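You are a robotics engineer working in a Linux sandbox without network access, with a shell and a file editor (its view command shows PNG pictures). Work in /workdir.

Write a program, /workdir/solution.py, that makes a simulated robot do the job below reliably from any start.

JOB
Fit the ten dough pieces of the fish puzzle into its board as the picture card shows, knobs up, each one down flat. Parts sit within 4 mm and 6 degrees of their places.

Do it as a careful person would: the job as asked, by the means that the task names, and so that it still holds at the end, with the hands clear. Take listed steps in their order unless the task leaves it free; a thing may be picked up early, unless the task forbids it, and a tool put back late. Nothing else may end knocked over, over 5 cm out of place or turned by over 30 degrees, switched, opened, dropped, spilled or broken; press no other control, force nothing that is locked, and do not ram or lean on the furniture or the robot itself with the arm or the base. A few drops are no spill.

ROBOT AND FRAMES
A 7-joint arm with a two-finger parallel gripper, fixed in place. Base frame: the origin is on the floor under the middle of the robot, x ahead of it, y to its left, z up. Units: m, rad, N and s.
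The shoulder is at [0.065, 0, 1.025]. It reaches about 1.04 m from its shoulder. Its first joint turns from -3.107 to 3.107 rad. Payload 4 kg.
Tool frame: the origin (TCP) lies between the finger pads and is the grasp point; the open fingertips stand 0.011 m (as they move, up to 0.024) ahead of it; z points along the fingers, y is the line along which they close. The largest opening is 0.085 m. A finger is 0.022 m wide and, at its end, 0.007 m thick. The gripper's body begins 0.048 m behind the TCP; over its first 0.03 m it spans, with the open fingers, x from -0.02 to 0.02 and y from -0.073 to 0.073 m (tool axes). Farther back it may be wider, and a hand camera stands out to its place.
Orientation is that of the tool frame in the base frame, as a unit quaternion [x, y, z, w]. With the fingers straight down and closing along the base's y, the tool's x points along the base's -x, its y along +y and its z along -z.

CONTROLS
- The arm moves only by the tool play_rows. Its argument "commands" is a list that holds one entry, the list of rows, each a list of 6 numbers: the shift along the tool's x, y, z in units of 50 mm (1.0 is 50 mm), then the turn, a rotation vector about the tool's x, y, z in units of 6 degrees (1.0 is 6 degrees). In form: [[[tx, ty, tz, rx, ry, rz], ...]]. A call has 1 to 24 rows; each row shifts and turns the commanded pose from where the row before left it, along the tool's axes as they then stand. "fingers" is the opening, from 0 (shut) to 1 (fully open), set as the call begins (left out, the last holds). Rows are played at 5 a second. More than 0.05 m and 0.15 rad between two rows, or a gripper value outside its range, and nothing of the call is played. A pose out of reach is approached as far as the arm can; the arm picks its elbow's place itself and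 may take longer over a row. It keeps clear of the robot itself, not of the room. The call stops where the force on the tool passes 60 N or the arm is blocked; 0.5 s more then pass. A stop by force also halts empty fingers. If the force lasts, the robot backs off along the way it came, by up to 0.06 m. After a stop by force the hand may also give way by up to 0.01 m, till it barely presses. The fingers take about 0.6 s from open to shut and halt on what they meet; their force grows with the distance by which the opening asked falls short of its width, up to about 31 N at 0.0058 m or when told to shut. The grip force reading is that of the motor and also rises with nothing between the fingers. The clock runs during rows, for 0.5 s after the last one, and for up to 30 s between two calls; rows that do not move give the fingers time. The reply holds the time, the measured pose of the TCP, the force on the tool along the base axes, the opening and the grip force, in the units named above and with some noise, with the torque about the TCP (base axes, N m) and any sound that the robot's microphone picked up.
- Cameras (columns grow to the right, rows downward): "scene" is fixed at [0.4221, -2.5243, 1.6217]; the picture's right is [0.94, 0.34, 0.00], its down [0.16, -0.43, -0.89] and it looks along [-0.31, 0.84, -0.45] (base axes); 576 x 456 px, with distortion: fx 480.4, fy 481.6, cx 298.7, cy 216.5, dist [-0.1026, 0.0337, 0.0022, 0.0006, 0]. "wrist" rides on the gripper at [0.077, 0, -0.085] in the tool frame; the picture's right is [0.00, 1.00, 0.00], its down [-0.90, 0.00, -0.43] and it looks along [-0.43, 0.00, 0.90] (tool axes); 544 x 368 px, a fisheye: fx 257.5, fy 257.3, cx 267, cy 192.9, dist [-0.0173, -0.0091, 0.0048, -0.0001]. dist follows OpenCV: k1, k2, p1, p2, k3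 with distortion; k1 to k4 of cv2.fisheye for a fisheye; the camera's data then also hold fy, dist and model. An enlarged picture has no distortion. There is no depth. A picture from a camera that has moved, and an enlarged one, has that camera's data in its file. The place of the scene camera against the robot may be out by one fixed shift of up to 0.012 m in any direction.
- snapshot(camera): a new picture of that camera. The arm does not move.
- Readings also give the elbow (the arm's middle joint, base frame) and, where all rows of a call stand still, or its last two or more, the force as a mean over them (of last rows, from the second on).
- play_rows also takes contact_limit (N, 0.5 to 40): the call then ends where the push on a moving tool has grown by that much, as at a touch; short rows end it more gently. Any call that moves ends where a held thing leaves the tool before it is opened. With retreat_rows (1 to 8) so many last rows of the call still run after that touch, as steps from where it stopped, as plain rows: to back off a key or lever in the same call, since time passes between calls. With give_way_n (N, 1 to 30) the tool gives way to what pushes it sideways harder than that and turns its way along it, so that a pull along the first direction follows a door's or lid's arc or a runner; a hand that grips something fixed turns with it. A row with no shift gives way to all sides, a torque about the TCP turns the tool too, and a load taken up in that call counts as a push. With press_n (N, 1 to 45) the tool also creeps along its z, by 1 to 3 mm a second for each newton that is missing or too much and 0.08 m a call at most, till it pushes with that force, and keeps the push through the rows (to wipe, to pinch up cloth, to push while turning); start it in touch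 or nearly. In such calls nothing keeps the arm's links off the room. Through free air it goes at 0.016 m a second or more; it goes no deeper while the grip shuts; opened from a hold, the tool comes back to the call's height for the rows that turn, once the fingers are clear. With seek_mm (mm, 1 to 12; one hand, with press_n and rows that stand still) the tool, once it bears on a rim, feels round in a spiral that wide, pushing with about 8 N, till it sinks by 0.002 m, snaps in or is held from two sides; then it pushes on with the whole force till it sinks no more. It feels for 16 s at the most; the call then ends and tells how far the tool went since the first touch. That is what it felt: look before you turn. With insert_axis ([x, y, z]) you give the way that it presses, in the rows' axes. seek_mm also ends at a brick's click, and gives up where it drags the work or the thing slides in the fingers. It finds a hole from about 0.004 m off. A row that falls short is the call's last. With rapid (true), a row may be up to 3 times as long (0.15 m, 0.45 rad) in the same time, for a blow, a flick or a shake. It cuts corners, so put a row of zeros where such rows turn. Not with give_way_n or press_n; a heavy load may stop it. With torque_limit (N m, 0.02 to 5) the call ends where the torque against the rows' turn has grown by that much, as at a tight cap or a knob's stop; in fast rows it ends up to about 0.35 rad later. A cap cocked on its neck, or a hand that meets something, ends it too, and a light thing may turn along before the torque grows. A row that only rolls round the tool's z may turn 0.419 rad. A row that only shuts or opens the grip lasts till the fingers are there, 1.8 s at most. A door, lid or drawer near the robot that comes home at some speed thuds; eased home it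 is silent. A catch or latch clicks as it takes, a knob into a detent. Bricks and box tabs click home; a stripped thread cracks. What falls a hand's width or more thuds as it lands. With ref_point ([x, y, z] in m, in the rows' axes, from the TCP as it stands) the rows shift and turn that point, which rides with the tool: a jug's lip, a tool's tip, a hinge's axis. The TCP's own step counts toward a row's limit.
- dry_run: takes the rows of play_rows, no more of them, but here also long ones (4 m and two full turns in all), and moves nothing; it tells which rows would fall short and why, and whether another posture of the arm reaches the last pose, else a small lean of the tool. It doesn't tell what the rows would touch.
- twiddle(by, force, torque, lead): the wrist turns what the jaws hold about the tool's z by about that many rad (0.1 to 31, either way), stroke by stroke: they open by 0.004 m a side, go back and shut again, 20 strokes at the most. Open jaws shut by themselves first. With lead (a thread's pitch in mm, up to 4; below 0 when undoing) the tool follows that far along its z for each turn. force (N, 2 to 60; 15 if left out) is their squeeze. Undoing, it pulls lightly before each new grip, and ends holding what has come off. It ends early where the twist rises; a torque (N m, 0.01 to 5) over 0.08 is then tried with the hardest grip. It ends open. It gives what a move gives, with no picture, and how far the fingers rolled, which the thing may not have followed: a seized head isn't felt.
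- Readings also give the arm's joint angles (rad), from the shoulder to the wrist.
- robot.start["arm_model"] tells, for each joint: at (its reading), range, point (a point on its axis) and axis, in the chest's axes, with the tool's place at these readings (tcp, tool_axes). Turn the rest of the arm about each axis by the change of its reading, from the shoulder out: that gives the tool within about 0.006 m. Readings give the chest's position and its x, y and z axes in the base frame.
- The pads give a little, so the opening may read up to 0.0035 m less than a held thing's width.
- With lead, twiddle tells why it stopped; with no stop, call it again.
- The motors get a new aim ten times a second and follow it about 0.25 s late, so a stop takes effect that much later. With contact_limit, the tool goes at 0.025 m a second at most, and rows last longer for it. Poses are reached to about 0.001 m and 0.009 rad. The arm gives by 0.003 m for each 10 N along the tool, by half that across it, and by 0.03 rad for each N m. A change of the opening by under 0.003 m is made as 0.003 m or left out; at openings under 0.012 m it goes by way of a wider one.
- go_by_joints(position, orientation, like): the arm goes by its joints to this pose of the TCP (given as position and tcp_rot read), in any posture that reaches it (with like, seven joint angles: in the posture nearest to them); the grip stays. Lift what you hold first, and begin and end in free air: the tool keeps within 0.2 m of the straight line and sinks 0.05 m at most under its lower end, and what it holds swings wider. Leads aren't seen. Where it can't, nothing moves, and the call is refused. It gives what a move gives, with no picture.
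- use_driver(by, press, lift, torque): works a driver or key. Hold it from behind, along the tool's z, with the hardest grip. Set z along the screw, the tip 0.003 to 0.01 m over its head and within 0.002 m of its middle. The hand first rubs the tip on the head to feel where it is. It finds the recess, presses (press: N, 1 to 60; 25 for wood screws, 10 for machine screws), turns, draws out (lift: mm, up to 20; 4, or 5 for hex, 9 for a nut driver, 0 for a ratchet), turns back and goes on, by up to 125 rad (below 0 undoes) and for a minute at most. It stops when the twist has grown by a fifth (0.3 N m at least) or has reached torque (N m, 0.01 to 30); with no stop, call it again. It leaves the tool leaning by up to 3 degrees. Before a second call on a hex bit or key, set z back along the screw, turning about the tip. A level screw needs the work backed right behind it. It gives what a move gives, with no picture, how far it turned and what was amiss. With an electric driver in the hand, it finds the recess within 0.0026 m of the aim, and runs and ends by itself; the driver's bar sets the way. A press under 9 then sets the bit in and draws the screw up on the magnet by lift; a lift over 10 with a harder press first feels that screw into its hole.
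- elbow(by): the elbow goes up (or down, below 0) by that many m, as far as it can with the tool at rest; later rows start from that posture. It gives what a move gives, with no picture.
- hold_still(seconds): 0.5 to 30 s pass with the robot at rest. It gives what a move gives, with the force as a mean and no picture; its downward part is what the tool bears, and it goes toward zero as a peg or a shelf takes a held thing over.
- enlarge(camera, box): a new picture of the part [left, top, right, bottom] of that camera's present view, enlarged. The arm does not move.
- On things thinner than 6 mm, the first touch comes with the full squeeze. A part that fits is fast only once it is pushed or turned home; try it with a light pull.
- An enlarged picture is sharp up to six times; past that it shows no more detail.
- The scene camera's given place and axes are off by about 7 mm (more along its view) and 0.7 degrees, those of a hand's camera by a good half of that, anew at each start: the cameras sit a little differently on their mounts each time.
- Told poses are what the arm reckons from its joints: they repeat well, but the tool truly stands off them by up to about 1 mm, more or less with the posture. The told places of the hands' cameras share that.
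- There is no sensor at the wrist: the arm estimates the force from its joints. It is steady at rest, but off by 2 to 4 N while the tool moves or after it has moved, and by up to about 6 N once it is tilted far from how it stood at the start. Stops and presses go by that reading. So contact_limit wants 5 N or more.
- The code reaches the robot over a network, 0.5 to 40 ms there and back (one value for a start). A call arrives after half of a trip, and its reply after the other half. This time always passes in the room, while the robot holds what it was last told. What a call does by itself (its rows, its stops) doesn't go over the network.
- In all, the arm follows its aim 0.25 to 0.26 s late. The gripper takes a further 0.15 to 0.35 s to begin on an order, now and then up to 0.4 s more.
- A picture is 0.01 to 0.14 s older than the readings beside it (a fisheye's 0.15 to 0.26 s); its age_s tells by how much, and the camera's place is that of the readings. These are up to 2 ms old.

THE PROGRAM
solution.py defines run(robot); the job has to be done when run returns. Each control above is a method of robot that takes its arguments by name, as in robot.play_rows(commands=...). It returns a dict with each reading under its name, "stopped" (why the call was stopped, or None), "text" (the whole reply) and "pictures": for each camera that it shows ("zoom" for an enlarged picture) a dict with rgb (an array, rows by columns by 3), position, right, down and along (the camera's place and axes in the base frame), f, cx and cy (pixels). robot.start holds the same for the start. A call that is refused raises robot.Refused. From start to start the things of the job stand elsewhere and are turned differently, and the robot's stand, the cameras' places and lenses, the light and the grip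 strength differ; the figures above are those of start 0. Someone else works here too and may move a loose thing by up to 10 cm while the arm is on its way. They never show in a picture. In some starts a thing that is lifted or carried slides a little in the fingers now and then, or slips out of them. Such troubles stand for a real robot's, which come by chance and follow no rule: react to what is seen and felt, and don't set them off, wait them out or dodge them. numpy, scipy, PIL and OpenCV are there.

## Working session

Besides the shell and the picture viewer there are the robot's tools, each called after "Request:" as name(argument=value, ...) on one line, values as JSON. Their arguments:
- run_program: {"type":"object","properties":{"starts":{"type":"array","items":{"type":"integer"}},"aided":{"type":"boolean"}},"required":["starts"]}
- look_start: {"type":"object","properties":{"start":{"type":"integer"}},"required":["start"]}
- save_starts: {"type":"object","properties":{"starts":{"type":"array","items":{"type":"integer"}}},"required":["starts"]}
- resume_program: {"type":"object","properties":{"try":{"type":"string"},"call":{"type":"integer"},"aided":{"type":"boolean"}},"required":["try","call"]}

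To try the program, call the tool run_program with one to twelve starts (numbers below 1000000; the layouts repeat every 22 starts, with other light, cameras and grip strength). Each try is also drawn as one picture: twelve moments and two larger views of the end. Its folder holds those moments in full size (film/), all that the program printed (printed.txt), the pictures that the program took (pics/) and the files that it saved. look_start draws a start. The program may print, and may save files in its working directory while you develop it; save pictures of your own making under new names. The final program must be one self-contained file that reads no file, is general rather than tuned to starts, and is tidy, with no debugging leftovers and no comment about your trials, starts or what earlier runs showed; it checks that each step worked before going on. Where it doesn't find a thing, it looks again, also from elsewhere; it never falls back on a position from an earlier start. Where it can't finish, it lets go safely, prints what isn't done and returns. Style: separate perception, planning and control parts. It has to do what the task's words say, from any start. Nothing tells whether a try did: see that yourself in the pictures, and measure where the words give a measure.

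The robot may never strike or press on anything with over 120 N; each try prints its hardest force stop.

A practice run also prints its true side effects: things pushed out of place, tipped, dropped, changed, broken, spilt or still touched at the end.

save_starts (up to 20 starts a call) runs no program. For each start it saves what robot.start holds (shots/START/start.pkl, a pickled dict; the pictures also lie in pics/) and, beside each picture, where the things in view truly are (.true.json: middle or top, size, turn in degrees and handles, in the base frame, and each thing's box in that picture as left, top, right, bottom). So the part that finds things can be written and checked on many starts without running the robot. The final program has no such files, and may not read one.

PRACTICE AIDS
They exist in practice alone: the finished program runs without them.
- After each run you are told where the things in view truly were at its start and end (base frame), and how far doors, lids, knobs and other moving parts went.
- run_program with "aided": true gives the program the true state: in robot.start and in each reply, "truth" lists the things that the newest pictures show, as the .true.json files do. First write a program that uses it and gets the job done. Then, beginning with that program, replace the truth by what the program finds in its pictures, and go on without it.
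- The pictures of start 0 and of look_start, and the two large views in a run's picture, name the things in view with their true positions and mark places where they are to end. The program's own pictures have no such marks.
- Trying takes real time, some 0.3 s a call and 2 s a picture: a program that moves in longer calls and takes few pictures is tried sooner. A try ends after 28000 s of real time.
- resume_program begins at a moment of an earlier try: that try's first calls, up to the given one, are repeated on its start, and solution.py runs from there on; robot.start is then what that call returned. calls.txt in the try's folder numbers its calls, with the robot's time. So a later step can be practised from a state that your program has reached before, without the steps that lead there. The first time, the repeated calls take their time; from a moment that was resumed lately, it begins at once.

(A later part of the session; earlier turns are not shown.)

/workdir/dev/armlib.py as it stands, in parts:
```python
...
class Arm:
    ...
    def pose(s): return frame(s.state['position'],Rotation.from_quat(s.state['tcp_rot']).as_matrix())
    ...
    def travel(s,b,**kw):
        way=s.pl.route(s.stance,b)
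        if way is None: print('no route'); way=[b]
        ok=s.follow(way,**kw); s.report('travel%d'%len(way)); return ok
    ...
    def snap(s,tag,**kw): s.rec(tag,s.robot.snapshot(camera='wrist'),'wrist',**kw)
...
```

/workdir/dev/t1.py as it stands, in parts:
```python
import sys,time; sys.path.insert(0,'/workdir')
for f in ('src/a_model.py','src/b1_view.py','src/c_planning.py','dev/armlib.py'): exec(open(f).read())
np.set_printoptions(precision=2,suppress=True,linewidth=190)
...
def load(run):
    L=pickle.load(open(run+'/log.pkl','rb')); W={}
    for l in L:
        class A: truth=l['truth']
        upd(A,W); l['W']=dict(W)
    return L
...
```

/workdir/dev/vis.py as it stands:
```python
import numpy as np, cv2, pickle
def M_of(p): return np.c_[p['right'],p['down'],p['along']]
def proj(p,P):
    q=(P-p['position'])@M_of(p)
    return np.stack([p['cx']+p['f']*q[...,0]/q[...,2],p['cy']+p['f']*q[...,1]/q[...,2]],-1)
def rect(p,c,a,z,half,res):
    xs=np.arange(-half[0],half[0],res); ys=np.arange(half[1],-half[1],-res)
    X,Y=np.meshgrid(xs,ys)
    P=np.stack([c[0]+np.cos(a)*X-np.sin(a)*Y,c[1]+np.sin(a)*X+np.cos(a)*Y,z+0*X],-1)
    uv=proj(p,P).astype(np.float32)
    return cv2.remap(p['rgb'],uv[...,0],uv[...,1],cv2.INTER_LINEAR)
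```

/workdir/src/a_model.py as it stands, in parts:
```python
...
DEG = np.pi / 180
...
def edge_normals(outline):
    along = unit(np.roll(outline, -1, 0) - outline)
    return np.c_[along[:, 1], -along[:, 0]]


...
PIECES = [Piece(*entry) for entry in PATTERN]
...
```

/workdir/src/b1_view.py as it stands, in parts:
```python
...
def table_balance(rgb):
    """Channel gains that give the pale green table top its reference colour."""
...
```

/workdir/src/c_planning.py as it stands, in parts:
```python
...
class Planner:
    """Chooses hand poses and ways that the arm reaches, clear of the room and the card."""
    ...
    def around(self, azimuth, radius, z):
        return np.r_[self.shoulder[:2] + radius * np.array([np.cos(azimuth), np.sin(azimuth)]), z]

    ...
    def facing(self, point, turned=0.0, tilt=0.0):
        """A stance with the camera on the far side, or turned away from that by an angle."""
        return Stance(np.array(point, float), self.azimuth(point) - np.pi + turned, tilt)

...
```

```bash
cd /workdir; cat dev/layout.py; cat dev/card.py; python - <<'EOF'
exec(open('src/a_model.py').read())
K=np.array([p.place[:2,3] for p in PIECES]); D=np.linalg.norm(K[:,None]-K,axis=2)+np.eye(10); print(np.round(D.min(1)*1e3,1))
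np.set_printoptions(precision=1,suppress=True,linewidth=200)
for p in PIECES:
    o=p.outline; n=edge_normals(o); d=(n*o).sum(1); out=[]
    for a in np.arange(0,180,10)*DEG:
        u=np.array([np.cos(a),np.sin(a)]); q=o-0.16*np.outer(o@u,u); out.append((q@n.T-d).max()*1e3)
    print('%-20s'%p.name,np.array(out))
EOF
cat shots/0/pics/*wrist.true.json | head -c 1500
```

```text
import numpy as np,pickle
from scipy.optimize import least_squares
np.set_printoptions(precision=2,suppress=True,linewidth=170)
nd=dict(N=(-125,-2),h1=(-107.5,27.5),h2=(-71,49.5),m1=(-61,0),h3=(-71,-47.5),h4=(-107.5,-26.5),t1=(-20.5,59.5),c1=(-12.5,7.5),b1=(-21,-57),t2=(36,49.5),c2=(27,-4),b2=(36.5,-45),t3=(74,22),b3=(74,-20),c3=(74,1),tm=(112,-2),tt=(125,57),tb=(119,-62),f1=(3,93),f2=(47.5,79.5),g1=(3,-89),g2=(26,-87))
PC=['N h4 h3 m1 h2 h1','m1 c1 t1 h2','h3 b1 c1 m1','c1 c2 t2 t1','b1 b2 c2 c1','b2 b3 t3 t2 c2','c3 tm tt t3','b3 tb tm c3','t1 t2 f2 f1','b1 g1 g2 b2']
OUT='h4 h3 b1 g1 g2 b2 b3 tb tm tt t3 t2 f2 f1 t1 h2 h1 N'
keys=list(nd); ix=lambda s:[keys.index(k) for k in s.split()]
P=pickle.load(open('dev/pieces.pkl','rb')); V=pickle.load(open('dev/board.pkl','rb'))['V']*1000
def edge_res(Nn,M,off):
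    r=[]
    for j in range(len(Nn)):
        a,b=Nn[j],Nn[(j+1)%len(Nn)]; d=(b-a)/np.linalg.norm(b-a); n=np.array([d[1],-d[0]])
        for s in (.2,.8): r.append((M[j]*(1-s)+s*M[(j+1)%len(M)]-a)@n-off)
    return r
def res(x):
    n=x[:44].reshape(-1,2); r=edge_res(n[ix(OUT)],V,x[44])
    for i in range(10):
        t=x[46+3*i:49+3*i]; c=P[i]['c0']*1e3; R=np.array([[np.cos(t[2]),-np.sin(t[2])],[np.sin(t[2]),np.cos(t[2])]])
        r+=edge_res(n[ix(PC[i])],P[i]['V']*1e3@R.T+c+t[:2],-x[45])
    return np.r_[r,(n[keys.index('c3')]-(n[keys.index('t3')]+n[keys.index('b3')])/2)[0]*10,(x[:44]-x0[:44])*0.03]
x0=np.r_[np.array(list(nd.values())).ravel(),1,0.5,np.zeros(30)]
s=least_squares(res,x0); x=s.x
print('rms',np.sqrt(np.mean(s.fun**2)),'out',x[44],'in',x[45],'sd',np.sqrt(np.diag(np.linalg.inv(s.jac.T@s.jac)))[44:46]*0.12)
print({k:tuple(np.round(v,2).tolist()) for k,v in zip(keys,x[:44].reshape(-1,2))})
print(np.degrees(x[48::3])); print(s.fun[:36]); print(s.fun[36:-45])
import sys; sys.path.insert(0,'dev')
from vis import *
L=pickle.load(open('runs/004_start0/log.pkl','rb'))
im=[l['pic']['rgb'] for l in L if l['tag']=='card'][1]
s=544/900
src=np.array([(842,540),(748,475),(659,468),(619,419),(579,428),(565,498),(509,543),(436,485),(454,573),(443,652),(509,604),(568,636),(552,675),(619,691),(654,644),(738,625)])*s
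dst=np.array([(-125,-2),(-72,-47),(-21,-57),(3,-89),(25.5,-87),(36,-45),(74,-19),(119,-61),(111.5,-1.3),(124.5,55.5),(74,21),(35.5,49.5),(47,79.5),(3,93),(-21,59.5),(-72,49)])
H,_=cv2.findHomography(src,np.c_[750+dst[:,0]*5,550-dst[:,1]*5])
o=cv2.warpPerspective(im,H,(1500,1100),flags=cv2.INTER_CUBIC)
V=pickle.load(open('dev/board.pkl','rb'))['V']*1000
cv2.polylines(o,[np.int32(np.c_[750+V[:,0]*5,550-V[:,1]*5]*16)],True,(255,255,255),1,cv2.LINE_AA,4)
for x in range(-140,141,20):
    cv2.line(o,(750+x*5,0),(750+x*5,1100),(0,255,255),1); cv2.putText(o,str(x),(750+x*5+2,12),0,0.45,(0,0,0))
for y in range(-100,101,20):
    cv2.line(o,(0,550-y*5),(1500,550-y*5),(0,255,255),1); cv2.putText(o,str(y),(2,550-y*5-2),0,0.45,(0,0,0))
cv2.imwrite('pics/m.png',o[...,::-1])
[54.3 49.4 46.1 41.6 41.6 51.3 44.5 44.5 41.6 41.6]
yellow head          [1.4 1.5 1.  1.1 1.8 1.9 1.6 0.9 0.5 0.2 0.3 1.  1.7 2.  1.8 1.2 0.9 1.4]
red upper front      [0.6 0.1 0.5 0.8 0.7 0.3 0.5 0.8 0.8 0.6 0.1 0.7 0.9 0.8 0.4 0.3 0.7 0.8]
blue lower front     [0.7 0.7 0.5 0.3 0.7 1.1 1.2 0.9 0.2 0.7 1.3 1.5 1.4 0.9 0.6 0.7 1.1 1.1]
orange upper middle  [0.8 1.2 1.3 1.  0.7 1.1 1.1 1.4 1.2 0.7 0.8 0.7 0.5 0.3 0.7 0.8 0.6 0.4]
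pink lower middle    [0.8 0.9 0.5 0.9 0.9 1.2 1.3 0.9 0.8 0.7 1.2 1.4 1.3 0.8 0.1 0.8 1.2 1.2]
green rear           [1.2 1.4 1.1 1.5 2.1 2.2 1.8 1.1 0.5 0.2 0.4 0.7 1.5 1.9 1.9 1.4 1.3 1.5]
purple upper tail    [2.3 2.  1.4 0.5 0.6 0.7 0.9 0.8 0.5 1.3 1.9 2.1 1.9 1.4 0.6 0.8 1.5 2.1]
orange lower tail    [2.3 1.8 1.  0.8 1.2 1.9 2.3 2.2 1.7 0.8 0.7 0.8 0.7 0.6 0.4 1.4 2.1 2.4]
blue top fin         [0.6 0.9 1.  0.8 0.4 0.1 0.4 0.9 1.1 0.9 0.4 0.4 1.1 1.6 1.7 1.4 0.9 0.3]
red belly fin        [0.8 0.2 0.6 1.1 1.4 1.3 0.9 0.2 0.5 0.9 1.1 1.  0.6 0.1 0.7 1.2 1.3 1.2]
{"time_s": 0.0, "things": [{"name": "puzzle board", "centre": [0.47, 0.436, 0.738], "size": [0.3, 0.23, 0.017], "yaw": -43.0, "tilt": 0, "foot_top_z": [0.73, 0.747], "box": [182, 273, 333, 349]}, {"name": "puzzle piece", "centre": [0.701, 0.204, 0.747], "size": [0.062, 0.093, 0.034], "yaw": -49.0, "tilt": 0, "foot_top_z": [0.73, 0.764], "box": [173, 352, 191, 362]}, {"name": "puzzle piece", "centre": [0.408, 0.248, 0.747], "size": [0.056, 0.058, 0.034], "yaw": -160.0, "tilt": 0, "foot_top_z": [0.73, 0.764], "box": [164, 296, 194, 319]}, {"name": "puzzle piece", "centre": [0.459, 0.137, 0.747], "size": [0.056, 0.064, 0.034], "yaw": 34.0, "tilt": 0, "foot_top_z": [0.73, 0.764], "box": [150, 316, 161, 323]}, {"name": "puzzle piece", "centre": [0.308, 0.74, 0.747], "size": [0.056, 0.062, 0.034], "yaw": 21.0, "tilt": 0, "foot_top_z": [0.73, 0.764]}, {"name": "puzzle piece", "centre": [0.532, 0.074, 0.747], "size": [0.056, 0.064, 0.034], "yaw": -75.0, "tilt": 0, "foot_top_z": [0.73, 0.764]}, {"name": "puzzle piece", "centre": [0.222, 0.676, 0.747], "size": [0.047, 0.09, 0.034], "yaw": 166.0, "tilt": 0, "foot_top_z": [0.73, 0.764]}, {"name": "puzzle piece", "centre": [0.56, 0.203, 0.747], "size": [0.05, 0.055, 0.034],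 "yaw": 51.0, "tilt": 0, "foot_top_z": [0.73, 0.764], "box": [165, 332, 190, 349]}, {"name": "puzzle piece", "centre": [0.212, 0.435, 0.747], "size": [0.044, 0.06, 0.034], "yaw": 80.0, "tilt": 0, "foot_top_z": [0.73, 0.764], "box": [242, 232, 263, 264]}, {"name": "puzzl
```

```bash
cd /workdir; cat > dev/e11.py <<'EOF'
def run(robot):
    pl=Planner(robot.start); A=Arm(robot,pl); W={}; A.report=lambda t:None
    A.log.append(dict(tag='start',pic=robot.start['pictures']['wrist'],tool=A.pose(),grip=0.085,gf=0,truth=robot.start['truth']))
    for az,r,z,turned,tilt,f in ((45,0.52,1.1,0,0.4,0.0),(25,0.5,1.0,0,0.4,0.0),(60,0.5,1.0,0,0.4,0.0),(45,0.45,1.05,0,0.0,0.0)):
        A.travel(pl.facing(pl.around(az*DEG,r,z),turned,tilt),still=2,fingers=0.05); A.snap('over')
    pickle.dump(A.log,open('log.pkl','wb'))
EOF
cat src/a_model.py src/b1_view.py src/c_planning.py dev/armlib.py dev/e11.py > solution.py
```

```text
(no output)
```

Request:
run_program(starts=[0,1,2,3,4,5,6,7,8,9,10], aided=true)

```text
start 0: the program ran to its end; ended at 11 s after 8 calls; force stops 0; side effects: none; picture: runs/021_start0/film.png
truly, at the start (base frame, m): puzzle board middle [0.47, 0.436, 0.738], turned -43.0 degrees; puzzle piece middle [0.701, 0.204, 0.747], turned -49.0 degrees; puzzle piece middle [0.408, 0.248, 0.747], turned -160.0 degrees; puzzle piece middle [0.459, 0.137, 0.747], turned 34.0 degrees; puzzle piece middle [0.308, 0.74, 0.747], turned 21.0 degrees; puzzle piece middle [0.532, 0.074, 0.747], turned -75.0 degrees; puzzle piece middle [0.222, 0.676, 0.747], turned 166.0 degrees; puzzle piece middle [0.56, 0.203, 0.747], turned 51.0 degrees; puzzle piece middle [0.212, 0.435, 0.747], turned 80.0 degrees; puzzle piece middle [0.629, 0.29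, 0.747], turned -131.0 degrees; puzzle piece middle [0.089, 0.548, 0.747], turned 162.0 degrees
truly, at the end (base frame, m): puzzle board middle [0.47, 0.436, 0.738], turned -43.0 degrees; puzzle piece middle [0.701, 0.204, 0.747], turned -49.0 degrees; puzzle piece middle [0.408, 0.248, 0.747], turned -160.0 degrees; puzzle piece middle [0.459, 0.137, 0.747], turned 34.0 degrees; puzzle piece middle [0.308, 0.74, 0.747], turned 21.0 degrees; puzzle piece middle [0.532, 0.074, 0.747], turned -75.0 degrees; puzzle piece middle [0.222, 0.676, 0.747], turned 166.0 degrees; puzzle piece middle [0.56, 0.203, 0.747], turned 51.0 degrees; puzzle piece middle [0.212, 0.435, 0.747], turned 80.0 degrees; puzzle piece middle [0.629, 0.29, 0.747], turned -131.0 degrees; puzzle piece middle [0.089, 0.548, 0.747], turned 162.0 degrees

start 1: the program ran to its end; ended at 11 s after 8 calls; force stops 0; side effects: none; picture: runs/021_start1/film.png
truly, at the start (base frame, m): puzzle board middle [0.439, 0.486, 0.738], turned -40.0 degrees; puzzle piece middle [0.577, 0.261, 0.747], turned 6.0 degrees; puzzle piece middle [0.248, 0.331, 0.747], turned 46.0 degrees; puzzle piece middle [0.665, 0.348, 0.747], turned 70.0 degrees; puzzle piece middle [0.43, 0.788, 0.747], turned 71.0 degrees; puzzle piece middle [0.353, 0.295, 0.747], turned 100.0 degrees; puzzle piece middle [0.184, 0.41, 0.747], turned -125.0 degrees; puzzle piece middle [0.467, 0.114, 0.747], turned -101.0 degrees; puzzle piece middle [0.155, 0.551, 0.747], turned -84.0 degrees; puzzle piece middle [0.614, 0.137, 0.747], turned -8.0 degrees; puzzle piece middle [0.105, 0.485, 0.747], turned -139.0 degrees
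truly, at the end (base frame, m): puzzle board middle [0.439, 0.486, 0.738], turned -40.0 degrees; puzzle piece middle [0.577, 0.261, 0.747], turned 6.0 degrees; puzzle piece middle [0.248, 0.331, 0.747], turned 46.0 degrees; puzzle piece middle [0.665, 0.348, 0.747], turned 70.0 degrees; puzzle piece middle [0.43, 0.788, 0.747], turned 71.0 degrees; puzzle piece middle [0.353, 0.295, 0.747], turned 100.0 degrees; puzzle piece middle [0.184, 0.41, 0.747], turned -125.0 degrees; puzzle piece middle [0.467, 0.114, 0.747], turned -101.0 degrees; puzzle piece middle [0.155, 0.551, 0.747], turned -84.0 degrees; puzzle piece middle [0.614, 0.137, 0.747], turned -8.0 degrees; puzzle piece middle [0.105, 0.485, 0.747], turned -139.0 degrees

start 2: the program ran to its end; ended at 11 s after 8 calls; force stops 0; side effects: none; picture: runs/021_start2/film.png
truly, at the start (base frame, m): puzzle board middle [0.529, 0.396, 0.738], turned -45.0 degrees; puzzle piece middle [0.875, 0.388, 0.747], turned 4.0 degrees; puzzle piece middle [0.35, 0.307, 0.747], turned 23.0 degrees; puzzle piece middle [0.617, 0.046, 0.747], turned 63.0 degrees; puzzle piece middle [0.315, 0.521, 0.747], turned -139.0 degrees; puzzle piece middle [0.654, 0.213, 0.747], turned 73.0 degrees; puzzle piece middle [0.319, 0.658, 0.747], turned -100.0 degrees; puzzle piece middle [0.495, 0.159, 0.747], turned 127.0 degrees; puzzle piece middle [0.258, 0.431, 0.747], turned 109.0 degrees; puzzle piece middle [0.788, 0.274, 0.747], turned -100.0 degrees; puzzle piece middle [0.152, 0.495, 0.747], turned -107.0 degrees
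truly, at the end (base frame, m): puzzle board middle [0.529, 0.396, 0.738], turned -45.0 degrees; puzzle piece middle [0.875, 0.388, 0.747], turned 4.0 degrees; puzzle piece middle [0.35, 0.307, 0.747], turned 23.0 degrees; puzzle piece middle [0.617, 0.046, 0.747], turned 63.0 degrees; puzzle piece middle [0.315, 0.521, 0.747], turned -139.0 degrees; puzzle piece middle [0.654, 0.213, 0.747], turned 73.0 degrees; puzzle piece middle [0.319, 0.658, 0.747], turned -100.0 degrees; puzzle piece middle [0.495, 0.159, 0.747], turned 127.0 degrees; puzzle piece middle [0.258, 0.431, 0.747], turned 109.0 degrees; puzzle piece middle [0.788, 0.274, 0.747], turned -100.0 degrees; puzzle piece middle [0.152, 0.495, 0.747], turned -107.0 degrees

start 3: the program ran to its end; ended at 11 s after 8 calls; force stops 0; side effects: none; picture: runs/021_start3/film.png
truly, at the start (base frame, m): puzzle board middle [0.448, 0.428, 0.738], turned -43.0 degrees; puzzle piece middle [0.683, 0.2, 0.747], turned 110.0 degrees; puzzle piece middle [0.205, 0.418, 0.747], turned 116.0 degrees; puzzle piece middle [0.544, 0.109, 0.747], turned -32.0 degrees; puzzle piece middle [0.219, 0.738, 0.747], turned -114.0 degrees; puzzle piece middle [0.374, 0.223, 0.747], turned 7.0 degrees; puzzle piece middle [0.182, 0.619, 0.747], turned -59.0 degrees; puzzle piece middle [0.718, 0.426, 0.747], turned -52.0 degrees; puzzle piece middle [0.25, 0.516, 0.747], turned -53.0 degrees; puzzle piece middle [0.557, 0.234, 0.747], turned 68.0 degrees; puzzle piece middle [0.112, 0.442, 0.747], turned 22.0 degrees
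truly, at the end (base frame, m): puzzle board middle [0.448, 0.428, 0.738], turned -43.0 degrees; puzzle piece middle [0.683, 0.2, 0.747], turned 110.0 degrees; puzzle piece middle [0.205, 0.418, 0.747], turned 116.0 degrees; puzzle piece middle [0.544, 0.109, 0.747], turned -32.0 degrees; puzzle piece middle [0.219, 0.738, 0.747], turned -114.0 degrees; puzzle piece middle [0.374, 0.223, 0.747], turned 7.0 degrees; puzzle piece middle [0.182, 0.619, 0.747], turned -59.0 degrees; puzzle piece middle [0.718, 0.426, 0.747], turned -52.0 degrees; puzzle piece middle [0.25, 0.516, 0.747], turned -53.0 degrees; puzzle piece middle [0.557, 0.234, 0.747], turned 68.0 degrees; puzzle piece middle [0.112, 0.442, 0.747], turned 22.0 degrees

start 4: the program ran to its end; ended at 11 s after 8 calls; force stops 0; side effects: none; picture: runs/021_start4/film.png
truly, at the start (base frame, m): puzzle board middle [0.527, 0.379, 0.738], turned -49.0 degrees; puzzle piece middle [0.737, 0.216, 0.747], turned -64.0 degrees; puzzle piece middle [0.338, 0.282, 0.747], turned 103.0 degrees; puzzle piece middle [0.53, 0.07, 0.747], turned -162.0 degrees; puzzle piece middle [0.372, 0.67, 0.747], turned 55.0 degrees; puzzle piece middle [0.444, 0.168, 0.747], turned -35.0 degrees; puzzle piece middle [0.359, 0.532, 0.747], turned 140.0 degrees; puzzle piece middle [0.667, 0.021, 0.747], turned 113.0 degrees; puzzle piece middle [0.284, 0.565, 0.747], turned -37.0 degrees; puzzle piece middle [0.583, 0.133, 0.747], turned 147.0 degrees; puzzle piece middle [0.249, 0.437, 0.747], turned 35.0 degrees
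truly, at the end (base frame, m): puzzle board middle [0.527, 0.379, 0.738], turned -49.0 degrees; puzzle piece middle [0.737, 0.216, 0.747], turned -64.0 degrees; puzzle piece middle [0.338, 0.282, 0.747], turned 103.0 degrees; puzzle piece middle [0.53, 0.07, 0.747], turned -162.0 degrees; puzzle piece middle [0.372, 0.67, 0.747], turned 55.0 degrees; puzzle piece middle [0.444, 0.168, 0.747], turned -35.0 degrees; puzzle piece middle [0.359, 0.532, 0.747], turned 140.0 degrees; puzzle piece middle [0.667, 0.021, 0.747], turned 113.0 degrees; puzzle piece middle [0.284, 0.565, 0.747], turned -37.0 degrees; puzzle piece middle [0.583, 0.133, 0.747], turned 147.0 degrees; puzzle piece middle [0.249, 0.437, 0.747], turned 35.0 degrees

start 5: the program ran to its end; ended at 11 s after 8 calls; force stops 0; side effects: none; picture: runs/021_start5/film.png
truly, at the start (base frame, m): puzzle board middle [0.409, 0.431, 0.738], turned -39.0 degrees; puzzle piece middle [0.687, 0.291, 0.747], turned 32.0 degrees; puzzle piece middle [0.256, 0.311, 0.747], turned -154.0 degrees; puzzle piece middle [0.618, 0.132, 0.747], turned 147.0 degrees; puzzle piece middle [0.221, 0.674, 0.747], turned 41.0 degrees; puzzle piece middle [0.466, 0.073, 0.747], turned -111.0 degrees; puzzle piece middle [0.233, 0.548, 0.747], turned -53.0 degrees; puzzle piece middle [0.522, 0.187, 0.747], turned -25.0 degrees; puzzle piece middle [0.164, 0.42, 0.747], turned -148.0 degrees; puzzle piece middle [0.34, 0.227, 0.747], turned -60.0 degrees; puzzle piece middle [0.035, 0.512, 0.747], turned -44.0 degrees
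truly, at the end (base frame, m): puzzle board middle [0.409, 0.431, 0.738], turned -39.0 degrees; puzzle piece middle [0.687, 0.291, 0.747], turned 32.0 degrees; puzzle piece middle [0.256, 0.311, 0.747], turned -154.0 degrees; puzzle piece middle [0.618, 0.132, 0.747], turned 147.0 degrees; puzzle piece middle [0.221, 0.674, 0.747], turned 41.0 degrees; puzzle piece middle [0.466, 0.073, 0.747], turned -111.0 degrees; puzzle piece middle [0.233, 0.548, 0.747], turned -53.0 degrees; puzzle piece middle [0.522, 0.187, 0.747], turned -25.0 degrees; puzzle piece middle [0.164, 0.42, 0.747], turned -148.0 degrees; puzzle piece middle [0.34, 0.227, 0.747], turned -60.0 degrees; puzzle piece middle [0.035, 0.512, 0.747], turned -44.0 degrees; picture card middle [0.621, 0.604, 0.858], turned -40.0 degrees

start 6: the program ran to its end; ended at 11 s after 8 calls; force stops 0; side effects: none; picture: runs/021_start6/film.png
truly, at the start (base frame, m): puzzle board middle [0.491, 0.424, 0.738], turned -43.0 degrees; puzzle piece middle [0.616, 0.219, 0.747], turned 117.0 degrees; puzzle piece middle [0.325, 0.316, 0.747], turned -142.0 degrees; puzzle piece middle [0.576, 0.034, 0.747], turned 97.0 degrees; puzzle piece middle [0.391, 0.656, 0.747], turned 138.0 degrees; puzzle piece middle [0.431, 0.216, 0.747], turned 147.0 degrees; puzzle piece middle [0.276, 0.626, 0.747], turned 180.0 degrees; puzzle piece middle [0.472, 0.132, 0.747], turned 71.0 degrees; puzzle piece middle [0.247, 0.258, 0.747], turned 17.0 degrees; puzzle piece middle [0.659, 0.125, 0.747], turned 124.0 degrees; puzzle piece middle [0.212, 0.434, 0.747], turned -30.0 degrees
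truly, at the end (base frame, m): puzzle board middle [0.491, 0.424, 0.738], turned -43.0 degrees; puzzle piece middle [0.616, 0.219, 0.747], turned 117.0 degrees; puzzle piece middle [0.325, 0.316, 0.747], turned -142.0 degrees; puzzle piece middle [0.576, 0.034, 0.747], turned 97.0 degrees; puzzle piece middle [0.391, 0.656, 0.747], turned 138.0 degrees; puzzle piece middle [0.431, 0.216, 0.747], turned 147.0 degrees; puzzle piece middle [0.276, 0.626, 0.747], turned 180.0 degrees; puzzle piece middle [0.472, 0.132, 0.747], turned 71.0 degrees; puzzle piece middle [0.247, 0.258, 0.747], turned 17.0 degrees; puzzle piece middle [0.659, 0.125, 0.747], turned 124.0 degrees; puzzle piece middle [0.212, 0.434, 0.747], turned -30.0 degrees

start 7: the program ran to its end; ended at 11 s after 8 calls; force stops 0; side effects: none; picture: runs/021_start7/film.png
truly, at the start (base frame, m): puzzle board middle [0.517, 0.386, 0.738], turned -45.0 degrees; puzzle piece middle [0.773, 0.268, 0.747], turned 106.0 degrees; puzzle piece middle [0.407, 0.206, 0.747], turned -114.0 degrees; puzzle piece middle [0.558, 0.067, 0.747], turned 64.0 degrees; puzzle piece middle [0.466, 0.628, 0.747], turned 42.0 degrees; puzzle piece middle [0.663, 0.134, 0.747], turned 6.0 degrees; puzzle piece middle [0.288, 0.542, 0.747], turned -48.0 degrees; puzzle piece middle [0.237, 0.459, 0.747], turned 35.0 degrees; puzzle piece middle [0.477, 0.102, 0.747], turned 34.0 degrees; puzzle piece middle [0.347, 0.646, 0.747], turned -86.0 degrees
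truly, at the end (base frame, m): puzzle board middle [0.517, 0.386, 0.738], turned -45.0 degrees; puzzle piece middle [0.773, 0.268, 0.747], turned 106.0 degrees; puzzle piece middle [0.407, 0.206, 0.747], turned -114.0 degrees; puzzle piece middle [0.558, 0.067, 0.747], turned 64.0 degrees; puzzle piece middle [0.466, 0.628, 0.747], turned 42.0 degrees; puzzle piece middle [0.663, 0.134, 0.747], turned 6.0 degrees; puzzle piece middle [0.288, 0.542, 0.747], turned -48.0 degrees; puzzle piece middle [0.779, 0.127, 0.747], turned 138.0 degrees; puzzle piece middle [0.237, 0.459, 0.747], turned 35.0 degrees; puzzle piece middle [0.477, 0.102, 0.747], turned 34.0 degrees; puzzle piece middle [0.347, 0.646, 0.747], turned -86.0 degrees

start 8: the program ran to its end; ended at 11 s after 8 calls; force stops 0; side effects: none; picture: runs/021_start8/film.png
truly, at the start (base frame, m): puzzle board middle [0.504, 0.394, 0.738], turned -48.0 degrees; puzzle piece middle [0.769, 0.308, 0.747], turned -122.0 degrees; puzzle piece middle [0.347, 0.291, 0.747], turned -165.0 degrees; puzzle piece middle [0.665, 0.04, 0.747], turned 44.0 degrees; puzzle piece middle [0.434, 0.704, 0.747], turned 154.0 degrees; puzzle piece middle [0.408, 0.183, 0.747], turned 102.0 degrees; puzzle piece middle [0.224, 0.508, 0.747], turned -62.0 degrees; puzzle piece middle [0.492, 0.119, 0.747], turned 171.0 degrees; puzzle piece middle [0.239, 0.349, 0.747], turned -14.0 degrees; puzzle piece middle [0.692, 0.226, 0.747], turned 180.0 degrees; puzzle piece middle [0.347, 0.556, 0.747], turned -110.0 degrees
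truly, at the end (base frame, m): puzzle board middle [0.504, 0.394, 0.738], turned -48.0 degrees; puzzle piece middle [0.769, 0.308, 0.747], turned -122.0 degrees; puzzle piece middle [0.347, 0.291, 0.747], turned -165.0 degrees; puzzle piece middle [0.665, 0.04, 0.747], turned 44.0 degrees; puzzle piece middle [0.434, 0.704, 0.747], turned 154.0 degrees; puzzle piece middle [0.408, 0.183, 0.747], turned 102.0 degrees; puzzle piece middle [0.224, 0.508, 0.747], turned -62.0 degrees; puzzle piece middle [0.492, 0.119, 0.747], turned 171.0 degrees; puzzle piece middle [0.239, 0.349, 0.747], turned -14.0 degrees; puzzle piece middle [0.692, 0.226, 0.747], turned 180.0 degrees; puzzle piece middle [0.347, 0.556, 0.747], turned -110.0 degrees

start 9: the program ran to its end; ended at 11 s after 8 calls; force stops 0; side effects: none; picture: runs/021_start9/film.png
truly, at the start (base frame, m): puzzle board middle [0.407, 0.435, 0.738], turned -41.0 degrees; puzzle piece middle [0.655, 0.313, 0.747], turned -98.0 degrees; puzzle piece middle [0.145, 0.509, 0.747], turned -28.0 degrees; puzzle piece middle [0.467, 0.196, 0.747], turned -68.0 degrees; puzzle piece middle [0.299, 0.722, 0.747], turned -36.0 degrees; puzzle piece middle [0.34, 0.235, 0.747], turned -147.0 degrees; puzzle piece middle [0.093, 0.63, 0.747], turned 110.0 degrees; puzzle piece middle [0.48, 0.073, 0.747], turned 112.0 degrees; puzzle piece middle [0.135, 0.384, 0.747], turned -103.0 degrees; puzzle piece middle [0.559, 0.142, 0.747], turned 32.0 degrees; puzzle piece middle [0.087, 0.453, 0.747], turned 44.0 degrees
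truly, at the end (base frame, m): puzzle board middle [0.407, 0.435, 0.738], turned -41.0 degrees; puzzle piece middle [0.655, 0.313, 0.747], turned -98.0 degrees; puzzle piece middle [0.145, 0.509, 0.747], turned -28.0 degrees; puzzle piece middle [0.467, 0.196, 0.747], turned -68.0 degrees; puzzle piece middle [0.299, 0.722, 0.747], turned -36.0 degrees; puzzle piece middle [0.34, 0.235, 0.747], turned -147.0 degrees; puzzle piece middle [0.093, 0.63, 0.747], turned 110.0 degrees; puzzle piece middle [0.48, 0.073, 0.747], turned 112.0 degrees; puzzle piece middle [0.135, 0.384, 0.747], turned -103.0 degrees; puzzle piece middle [0.559, 0.142, 0.747], turned 32.0 degrees; puzzle piece middle [0.087, 0.453, 0.747], turned 44.0 degrees; picture card middle [0.595, 0.619, 0.858], turned -40.0 degrees

start 10: the program ran to its end; ended at 11 s after 8 calls; force stops 0; side effects: none; picture: runs/021_start10/film.png
truly, at the start (base frame, m): puzzle board middle [0.558, 0.403, 0.738], turned -46.0 degrees; puzzle piece middle [0.862, 0.28, 0.747], turned -71.0 degrees; puzzle piece middle [0.318, 0.487, 0.747], turned 147.0 degrees; puzzle piece middle [0.545, 0.142, 0.747], turned 26.0 degrees; puzzle piece middle [0.35, 0.685, 0.747], turned 69.0 degrees; puzzle piece middle [0.441, 0.239, 0.747], turned -15.0 degrees; puzzle piece middle [0.292, 0.313, 0.747], turned -71.0 degrees; puzzle piece middle [0.721, 0.245, 0.747], turned 56.0 degrees; puzzle piece middle [0.238, 0.56, 0.747], turned 171.0 degrees; puzzle piece middle [0.643, 0.107, 0.747], turned -107.0 degrees; puzzle piece middle [0.393, 0.59, 0.747], turned -26.0 degrees
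truly, at the end (base frame, m): puzzle board middle [0.558, 0.403, 0.738], turned -46.0 degrees; puzzle piece middle [0.862, 0.28, 0.747], turned -71.0 degrees; puzzle piece middle [0.318, 0.487, 0.747], turned 147.0 degrees; puzzle piece middle [0.545, 0.142, 0.747], turned 26.0 degrees; puzzle piece middle [0.35, 0.685, 0.747], turned 69.0 degrees; puzzle piece middle [0.441, 0.239, 0.747], turned -15.0 degrees; puzzle piece middle [0.292, 0.313, 0.747], turned -71.0 degrees; puzzle piece middle [0.721, 0.245, 0.747], turned 56.0 degrees; puzzle piece middle [0.238, 0.56, 0.747], turned 171.0 degrees; puzzle piece middle [0.643, 0.107, 0.747], turned -107.0 degrees; puzzle piece middle [0.393, 0.59, 0.747], turned -26.0 degrees
```

Request:
run_program(starts=[11,12,13,14,15,16,17,18,19,20,21], aided=true)

```text
start 11: the program ran to its end; ended at 11 s after 8 calls; force stops 0; side effects: none; picture: runs/022_start11/film.png
truly, at the start (base frame, m): puzzle board middle [0.561, 0.472, 0.738], turned -40.0 degrees; puzzle piece middle [0.682, 0.207, 0.747], turned 29.0 degrees; puzzle piece middle [0.299, 0.539, 0.747], turned -21.0 degrees; puzzle piece middle [0.566, 0.182, 0.747], turned 17.0 degrees; puzzle piece middle [0.428, 0.662, 0.747], turned -73.0 degrees; puzzle piece middle [0.445, 0.305, 0.747], turned -9.0 degrees; puzzle piece middle [0.183, 0.555, 0.747], turned 154.0 degrees; puzzle piece middle [0.831, 0.321, 0.747], turned -136.0 degrees; puzzle piece middle [0.339, 0.383, 0.747], turned -38.0 degrees; puzzle piece middle [0.623, 0.084, 0.747], turned 158.0 degrees; puzzle piece middle [0.234, 0.472, 0.747], turned 7.0 degrees
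truly, at the end (base frame, m): puzzle board middle [0.561, 0.472, 0.738], turned -40.0 degrees; puzzle piece middle [0.682, 0.207, 0.747], turned 29.0 degrees; puzzle piece middle [0.299, 0.539, 0.747], turned -21.0 degrees; puzzle piece middle [0.566, 0.182, 0.747], turned 17.0 degrees; puzzle piece middle [0.428, 0.662, 0.747], turned -73.0 degrees; puzzle piece middle [0.445, 0.305, 0.747], turned -9.0 degrees; puzzle piece middle [0.183, 0.555, 0.747], turned 154.0 degrees; puzzle piece middle [0.831, 0.321, 0.747], turned -136.0 degrees; puzzle piece middle [0.339, 0.383, 0.747], turned -38.0 degrees; puzzle piece middle [0.623, 0.084, 0.747], turned 158.0 degrees; puzzle piece middle [0.234, 0.472, 0.747], turned 7.0 degrees

start 12: the program ran to its end; ended at 11 s after 8 calls; force stops 0; side effects: none; picture: runs/022_start12/film.png
truly, at the start (base frame, m): puzzle board middle [0.627, 0.392, 0.738], turned -44.0 degrees; puzzle piece middle [0.864, 0.272, 0.747], turned -149.0 degrees; puzzle piece middle [0.444, 0.261, 0.747], turned 114.0 degrees; puzzle piece middle [0.676, 0.067, 0.747], turned 102.0 degrees; puzzle piece middle [0.446, 0.607, 0.747], turned 106.0 degrees; puzzle piece middle [0.542, 0.208, 0.747], turned -107.0 degrees; puzzle piece middle [0.321, 0.541, 0.747], turned 40.0 degrees; puzzle piece middle [0.759, 0.224, 0.747], turned -174.0 degrees; puzzle piece middle [0.417, 0.487, 0.747], turned -102.0 degrees; puzzle piece middle [0.836, 0.143, 0.747], turned 67.0 degrees; puzzle piece middle [0.217, 0.514, 0.747], turned 94.0 degrees
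truly, at the end (base frame, m): puzzle board middle [0.627, 0.392, 0.738], turned -44.0 degrees; puzzle piece middle [0.864, 0.272, 0.747], turned -149.0 degrees; puzzle piece middle [0.444, 0.261, 0.747], turned 114.0 degrees; puzzle piece middle [0.676, 0.067, 0.747], turned 102.0 degrees; puzzle piece middle [0.446, 0.607, 0.747], turned 106.0 degrees; puzzle piece middle [0.542, 0.208, 0.747], turned -107.0 degrees; puzzle piece middle [0.321, 0.541, 0.747], turned 40.0 degrees; puzzle piece middle [0.759, 0.224, 0.747], turned -174.0 degrees; puzzle piece middle [0.417, 0.487, 0.747], turned -102.0 degrees; puzzle piece middle [0.836, 0.143, 0.747], turned 67.0 degrees; puzzle piece middle [0.217, 0.514, 0.747], turned 94.0 degrees

start 13: the program ran to its end; ended at 11 s after 8 calls; force stops 0; side effects: none; picture: runs/022_start13/film.png
truly, at the start (base frame, m): puzzle board middle [0.589, 0.47, 0.738], turned -43.0 degrees; puzzle piece middle [0.852, 0.279, 0.747], turned 132.0 degrees; puzzle piece middle [0.38, 0.405, 0.747], turned 163.0 degrees; puzzle piece middle [0.666, 0.132, 0.747], turned -113.0 degrees; puzzle piece middle [0.456, 0.729, 0.747], turned 34.0 degrees; puzzle piece middle [0.501, 0.223, 0.747], turned 132.0 degrees; puzzle piece middle [0.375, 0.627, 0.747], turned 48.0 degrees; puzzle piece middle [0.691, 0.28, 0.747], turned 115.0 degrees; puzzle piece middle [0.266, 0.473, 0.747], turned -94.0 degrees; puzzle piece middle [0.756, 0.208, 0.747], turned -29.0 degrees; puzzle piece middle [0.338, 0.536, 0.747], turned -178.0 degrees
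truly, at the end (base frame, m): puzzle board middle [0.589, 0.47, 0.738], turned -43.0 degrees; puzzle piece middle [0.852, 0.279, 0.747], turned 132.0 degrees; puzzle piece middle [0.38, 0.405, 0.747], turned 163.0 degrees; puzzle piece middle [0.666, 0.132, 0.747], turned -113.0 degrees; puzzle piece middle [0.456, 0.729, 0.747], turned 34.0 degrees; puzzle piece middle [0.501, 0.223, 0.747], turned 132.0 degrees; puzzle piece middle [0.375, 0.627, 0.747], turned 48.0 degrees; puzzle piece middle [0.691, 0.28, 0.747], turned 115.0 degrees; puzzle piece middle [0.266, 0.473, 0.747], turned -94.0 degrees; puzzle piece middle [0.756, 0.208, 0.747], turned -29.0 degrees; puzzle piece middle [0.338, 0.536, 0.747], turned -178.0 degrees

start 14: the program ran to its end; ended at 11 s after 8 calls; force stops 0; side effects: none; picture: runs/022_start14/film.png
truly, at the start (base frame, m): puzzle board middle [0.426, 0.437, 0.738], turned -44.0 degrees; puzzle piece middle [0.613, 0.317, 0.747], turned -58.0 degrees; puzzle piece middle [0.186, 0.349, 0.747], turned -162.0 degrees; puzzle piece middle [0.419, 0.145, 0.747], turned -110.0 degrees; puzzle piece middle [0.317, 0.67, 0.747], turned -71.0 degrees; puzzle piece middle [0.314, 0.27, 0.747], turned 62.0 degrees; puzzle piece middle [0.143, 0.492, 0.747], turned -107.0 degrees; puzzle piece middle [0.645, 0.196, 0.747], turned -91.0 degrees; puzzle piece middle [0.06, 0.436, 0.747], turned 87.0 degrees; puzzle piece middle [0.543, 0.133, 0.747], turned 125.0 degrees; puzzle piece middle [0.158, 0.649, 0.747], turned 32.0 degrees; picture card middle [0.647, 0.556, 0.858], turned -43.0 degrees
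truly, at the end (base frame, m): puzzle board middle [0.426, 0.437, 0.738], turned -44.0 degrees; puzzle piece middle [0.613, 0.317, 0.747], turned -58.0 degrees; puzzle piece middle [0.186, 0.349, 0.747], turned -162.0 degrees; puzzle piece middle [0.419, 0.145, 0.747], turned -110.0 degrees; puzzle piece middle [0.317, 0.67, 0.747], turned -71.0 degrees; puzzle piece middle [0.314, 0.27, 0.747], turned 62.0 degrees; puzzle piece middle [0.143, 0.492, 0.747], turned -107.0 degrees; puzzle piece middle [0.645, 0.196, 0.747], turned -91.0 degrees; puzzle piece middle [0.06, 0.436, 0.747], turned 87.0 degrees; puzzle piece middle [0.543, 0.133, 0.747], turned 125.0 degrees; puzzle piece middle [0.158, 0.649, 0.747], turned 32.0 degrees; picture card middle [0.647, 0.556, 0.858], turned -43.0 degrees

start 15: the program ran to its end; ended at 11 s after 8 calls; force stops 0; side effects: none; picture: runs/022_start15/film.png
truly, at the start (base frame, m): puzzle board middle [0.547, 0.476, 0.738], turned -48.0 degrees; puzzle piece middle [0.752, 0.319, 0.747], turned -126.0 degrees; puzzle piece middle [0.358, 0.381, 0.747], turned 99.0 degrees; puzzle piece middle [0.467, 0.241, 0.747], turned 141.0 degrees; puzzle piece middle [0.336, 0.611, 0.747], turned 92.0 degrees; puzzle piece middle [0.618, 0.216, 0.747], turned -18.0 degrees; puzzle piece middle [0.149, 0.459, 0.747], turned 40.0 degrees; puzzle piece middle [0.737, 0.187, 0.747], turned -15.0 degrees; puzzle piece middle [0.257, 0.532, 0.747], turned 23.0 degrees; puzzle piece middle [0.611, 0.081, 0.747], turned 17.0 degrees; puzzle piece middle [0.185, 0.656, 0.747], turned -78.0 degrees
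truly, at the end (base frame, m): puzzle board middle [0.547, 0.476, 0.738], turned -48.0 degrees; puzzle piece middle [0.752, 0.319, 0.747], turned -126.0 degrees; puzzle piece middle [0.358, 0.381, 0.747], turned 99.0 degrees; puzzle piece middle [0.467, 0.241, 0.747], turned 141.0 degrees; puzzle piece middle [0.336, 0.611, 0.747], turned 92.0 degrees; puzzle piece middle [0.618, 0.216, 0.747], turned -18.0 degrees; puzzle piece middle [0.149, 0.459, 0.747], turned 40.0 degrees; puzzle piece middle [0.737, 0.187, 0.747], turned -15.0 degrees; puzzle piece middle [0.257, 0.532, 0.747], turned 23.0 degrees; puzzle piece middle [0.611, 0.081, 0.747], turned 17.0 degrees; puzzle piece middle [0.185, 0.656, 0.747], turned -78.0 degrees

start 16: the program ran to its end; ended at 11 s after 8 calls; force stops 0; side effects: none; picture: runs/022_start16/film.png
truly, at the start (base frame, m): puzzle board middle [0.477, 0.336, 0.738], turned -45.0 degrees; puzzle piece middle [0.658, 0.16, 0.747], turned 162.0 degrees; puzzle piece middle [0.314, 0.149, 0.747], turned 138.0 degrees; puzzle piece middle [0.562, 0.08, 0.747], turned -21.0 degrees; puzzle piece middle [0.292, 0.258, 0.747], turned 93.0 degrees; puzzle piece middle [0.441, 0.099, 0.747], turned 69.0 degrees; puzzle piece middle [0.272, 0.493, 0.747], turned -102.0 degrees; puzzle piece middle [0.738, 0.304, 0.747], turned -90.0 degrees; puzzle piece middle [0.192, 0.327, 0.747], turned 31.0 degrees; puzzle piece middle [0.542, -0.022, 0.747], turned -60.0 degrees; puzzle piece middle [0.105, 0.427, 0.747], turned -54.0 degrees
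truly, at the end (base frame, m): puzzle board middle [0.477, 0.336, 0.738], turned -45.0 degrees; puzzle piece middle [0.658, 0.16, 0.747], turned 162.0 degrees; puzzle piece middle [0.314, 0.149, 0.747], turned 138.0 degrees; puzzle piece middle [0.562, 0.08, 0.747], turned -21.0 degrees; puzzle piece middle [0.292, 0.258, 0.747], turned 93.0 degrees; puzzle piece middle [0.441, 0.099, 0.747], turned 69.0 degrees; puzzle piece middle [0.272, 0.493, 0.747], turned -102.0 degrees; puzzle piece middle [0.738, 0.304, 0.747], turned -90.0 degrees; puzzle piece middle [0.192, 0.327, 0.747], turned 31.0 degrees; puzzle piece middle [0.542, -0.022, 0.747], turned -60.0 degrees; puzzle piece middle [0.105, 0.427, 0.747], turned -54.0 degrees; picture card middle [0.618, 0.568, 0.858], turned -47.0 degrees

start 17: the program ran to its end; ended at 11 s after 8 calls; force stops 0; side effects: none; picture: runs/022_start17/film.png
truly, at the start (base frame, m): puzzle board middle [0.476, 0.441, 0.738], turned -40.0 degrees; puzzle piece middle [0.754, 0.37, 0.747], turned 18.0 degrees; puzzle piece middle [0.232, 0.418, 0.747], turned -146.0 degrees; puzzle piece middle [0.537, 0.093, 0.747], turned 141.0 degrees; puzzle piece middle [0.241, 0.756, 0.747], turned 156.0 degrees; puzzle piece middle [0.302, 0.276, 0.747], turned 90.0 degrees; puzzle piece middle [0.328, 0.629, 0.747], turned 102.0 degrees; puzzle piece middle [0.414, 0.237, 0.747], turned 144.0 degrees; puzzle piece middle [0.095, 0.543, 0.747], turned 125.0 degrees; puzzle piece middle [0.478, 0.183, 0.747], turned -73.0 degrees; puzzle piece middle [0.232, 0.531, 0.747], turned -60.0 degrees
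truly, at the end (base frame, m): puzzle board middle [0.476, 0.441, 0.738], turned -40.0 degrees; puzzle piece middle [0.754, 0.37, 0.747], turned 18.0 degrees; puzzle piece middle [0.232, 0.418, 0.747], turned -146.0 degrees; puzzle piece middle [0.537, 0.093, 0.747], turned 141.0 degrees; puzzle piece middle [0.241, 0.756, 0.747], turned 156.0 degrees; puzzle piece middle [0.302, 0.276, 0.747], turned 90.0 degrees; puzzle piece middle [0.328, 0.629, 0.747], turned 102.0 degrees; puzzle piece middle [0.414, 0.237, 0.747], turned 144.0 degrees; puzzle piece middle [0.095, 0.543, 0.747], turned 125.0 degrees; puzzle piece middle [0.478, 0.183, 0.747], turned -73.0 degrees; puzzle piece middle [0.232, 0.531, 0.747], turned -60.0 degrees

start 18: the program ran to its end; ended at 11 s after 8 calls; force stops 0; side effects: none; picture: runs/022_start18/film.png
truly, at the start (base frame, m): puzzle board middle [0.519, 0.375, 0.738], turned -44.0 degrees; puzzle piece middle [0.694, 0.233, 0.747], turned -13.0 degrees; puzzle piece middle [0.286, 0.304, 0.747], turned 31.0 degrees; puzzle piece middle [0.78, 0.167, 0.747], turned 45.0 degrees; puzzle piece middle [0.397, 0.66, 0.747], turned -61.0 degrees; puzzle piece middle [0.439, 0.198, 0.747], turned -30.0 degrees; puzzle piece middle [0.328, 0.515, 0.747], turned -15.0 degrees; puzzle piece middle [0.615, 0.02, 0.747], turned -167.0 degrees; puzzle piece middle [0.256, 0.411, 0.747], turned -16.0 degrees; puzzle piece middle [0.527, 0.109, 0.747], turned 149.0 degrees; puzzle piece middle [0.173, 0.492, 0.747], turned -76.0 degrees
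truly, at the end (base frame, m): puzzle board middle [0.519, 0.375, 0.738], turned -44.0 degrees; puzzle piece middle [0.694, 0.233, 0.747], turned -13.0 degrees; puzzle piece middle [0.286, 0.304, 0.747], turned 31.0 degrees; puzzle piece middle [0.78, 0.167, 0.747], turned 45.0 degrees; puzzle piece middle [0.397, 0.66, 0.747], turned -61.0 degrees; puzzle piece middle [0.439, 0.198, 0.747], turned -30.0 degrees; puzzle piece middle [0.328, 0.515, 0.747], turned -15.0 degrees; puzzle piece middle [0.615, 0.02, 0.747], turned -167.0 degrees; puzzle piece middle [0.256, 0.411, 0.747], turned -16.0 degrees; puzzle piece middle [0.527, 0.109, 0.747], turned 149.0 degrees; puzzle piece middle [0.173, 0.492, 0.747], turned -76.0 degrees

start 19: the program ran to its end; ended at 11 s after 8 calls; force stops 0; side effects: none; picture: runs/022_start19/film.png
truly, at the start (base frame, m): puzzle board middle [0.552, 0.39, 0.738], turned -44.0 degrees; puzzle piece middle [0.645, 0.128, 0.747], turned 54.0 degrees; puzzle piece middle [0.341, 0.289, 0.747], turned 145.0 degrees; puzzle piece middle [0.473, 0.134, 0.747], turned -97.0 degrees; puzzle piece middle [0.326, 0.697, 0.747], turned 162.0 degrees; puzzle piece middle [0.403, 0.2, 0.747], turned -66.0 degrees; puzzle piece middle [0.291, 0.495, 0.747], turned -59.0 degrees; puzzle piece middle [0.757, 0.192, 0.747], turned -150.0 degrees; puzzle piece middle [0.244, 0.375, 0.747], turned -141.0 degrees; puzzle piece middle [0.596, 0.036, 0.747], turned -173.0 degrees; puzzle piece middle [0.272, 0.597, 0.747], turned 162.0 degrees
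truly, at the end (base frame, m): puzzle board middle [0.552, 0.39, 0.738], turned -44.0 degrees; puzzle piece middle [0.645, 0.128, 0.747], turned 54.0 degrees; puzzle piece middle [0.341, 0.289, 0.747], turned 145.0 degrees; puzzle piece middle [0.473, 0.134, 0.747], turned -97.0 degrees; puzzle piece middle [0.326, 0.697, 0.747], turned 162.0 degrees; puzzle piece middle [0.403, 0.2, 0.747], turned -66.0 degrees; puzzle piece middle [0.291, 0.495, 0.747], turned -59.0 degrees; puzzle piece middle [0.757, 0.192, 0.747], turned -150.0 degrees; puzzle piece middle [0.244, 0.375, 0.747], turned -141.0 degrees; puzzle piece middle [0.596, 0.036, 0.747], turned -173.0 degrees; puzzle piece middle [0.272, 0.597, 0.747], turned 162.0 degrees

start 20: the program ran to its end; ended at 11 s after 8 calls; force stops 0; side effects: none; picture: runs/022_start20/film.png
truly, at the start (base frame, m): puzzle board middle [0.555, 0.39, 0.738], turned -46.0 degrees; puzzle piece middle [0.875, 0.312, 0.747], turned -165.0 degrees; puzzle piece middle [0.45, 0.58, 0.747], turned -9.0 degrees; puzzle piece middle [0.772, 0.11, 0.747], turned -38.0 degrees; puzzle piece middle [0.31, 0.613, 0.747], turned 166.0 degrees; puzzle piece middle [0.399, 0.306, 0.747], turned -47.0 degrees; puzzle piece middle [0.297, 0.456, 0.747], turned 142.0 degrees; puzzle piece middle [0.714, 0.224, 0.747], turned 61.0 degrees; puzzle piece middle [0.502, 0.184, 0.747], turned 152.0 degrees; puzzle piece middle [0.653, 0.069, 0.747], turned 76.0 degrees; puzzle piece middle [0.237, 0.51, 0.747], turned -97.0 degrees
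truly, at the end (base frame, m): puzzle board middle [0.555, 0.39, 0.738], turned -46.0 degrees; puzzle piece middle [0.875, 0.312, 0.747], turned -165.0 degrees; puzzle piece middle [0.45, 0.58, 0.747], turned -9.0 degrees; puzzle piece middle [0.772, 0.11, 0.747], turned -38.0 degrees; puzzle piece middle [0.31, 0.613, 0.747], turned 166.0 degrees; puzzle piece middle [0.399, 0.306, 0.747], turned -47.0 degrees; puzzle piece middle [0.297, 0.456, 0.747], turned 142.0 degrees; puzzle piece middle [0.714, 0.224, 0.747], turned 61.0 degrees; puzzle piece middle [0.502, 0.184, 0.747], turned 152.0 degrees; puzzle piece middle [0.653, 0.069, 0.747], turned 76.0 degrees; puzzle piece middle [0.237, 0.51, 0.747], turned -97.0 degrees

start 21: the program ran to its end; ended at 11 s after 8 calls; force stops 0; side effects: none; picture: runs/022_start21/film.png
truly, at the start (base frame, m): puzzle board middle [0.494, 0.369, 0.738], turned -36.0 degrees; puzzle piece middle [0.662, 0.177, 0.747], turned 160.0 degrees; puzzle piece middle [0.302, 0.231, 0.747], turned 64.0 degrees; puzzle piece middle [0.492, 0.018, 0.747], turned -141.0 degrees; puzzle piece middle [0.209, 0.462, 0.747], turned 50.0 degrees; puzzle piece middle [0.416, 0.104, 0.747], turned 43.0 degrees; puzzle piece middle [0.325, 0.535, 0.747], turned 94.0 degrees; puzzle piece middle [0.597, 0.081, 0.747], turned 6.0 degrees; puzzle piece middle [0.212, 0.294, 0.747], turned -127.0 degrees; puzzle piece middle [0.655, 0.012, 0.747], turned -115.0 degrees; puzzle piece middle [0.116, 0.348, 0.747], turned 3.0 degrees
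truly, at the end (base frame, m): puzzle board middle [0.494, 0.369, 0.738], turned -36.0 degrees; puzzle piece middle [0.662, 0.177, 0.747], turned 160.0 degrees; puzzle piece middle [0.302, 0.231, 0.747], turned 64.0 degrees; puzzle piece middle [0.492, 0.018, 0.747], turned -141.0 degrees; puzzle piece middle [0.209, 0.462, 0.747], turned 50.0 degrees; puzzle piece middle [0.416, 0.104, 0.747], turned 43.0 degrees; puzzle piece middle [0.325, 0.535, 0.747], turned 94.0 degrees; puzzle piece middle [0.597, 0.081, 0.747], turned 6.0 degrees; puzzle piece middle [0.212, 0.294, 0.747], turned -127.0 degrees; puzzle piece middle [0.655, 0.012, 0.747], turned -115.0 degrees; puzzle piece middle [0.116, 0.348, 0.747], turned 3.0 degrees
```

```bash
cd /workdir; cat > dev/over.py <<'EOF'
exec(open('dev/t1.py').read().split("if __name__")[0])
import glob
def overviews(s): return load(glob.glob('runs/02[12]_start%d'%s)[0])
EOF
python - <<'EOF'
exec(open('dev/over.py').read())
ims=[]
for s in (2,12,21):
    L=overviews(s); G=table_balance(L[0]['pic']['rgb'])
    ims.append(np.hstack([np.uint8(np.clip(l['pic']['rgb']*G,0,255)) for l in (L[1],L[2],L[4])]))
cv2.imwrite('pics/m.png',np.vstack(ims)[...,::-1])
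EOF
```

```text
(no output)
```

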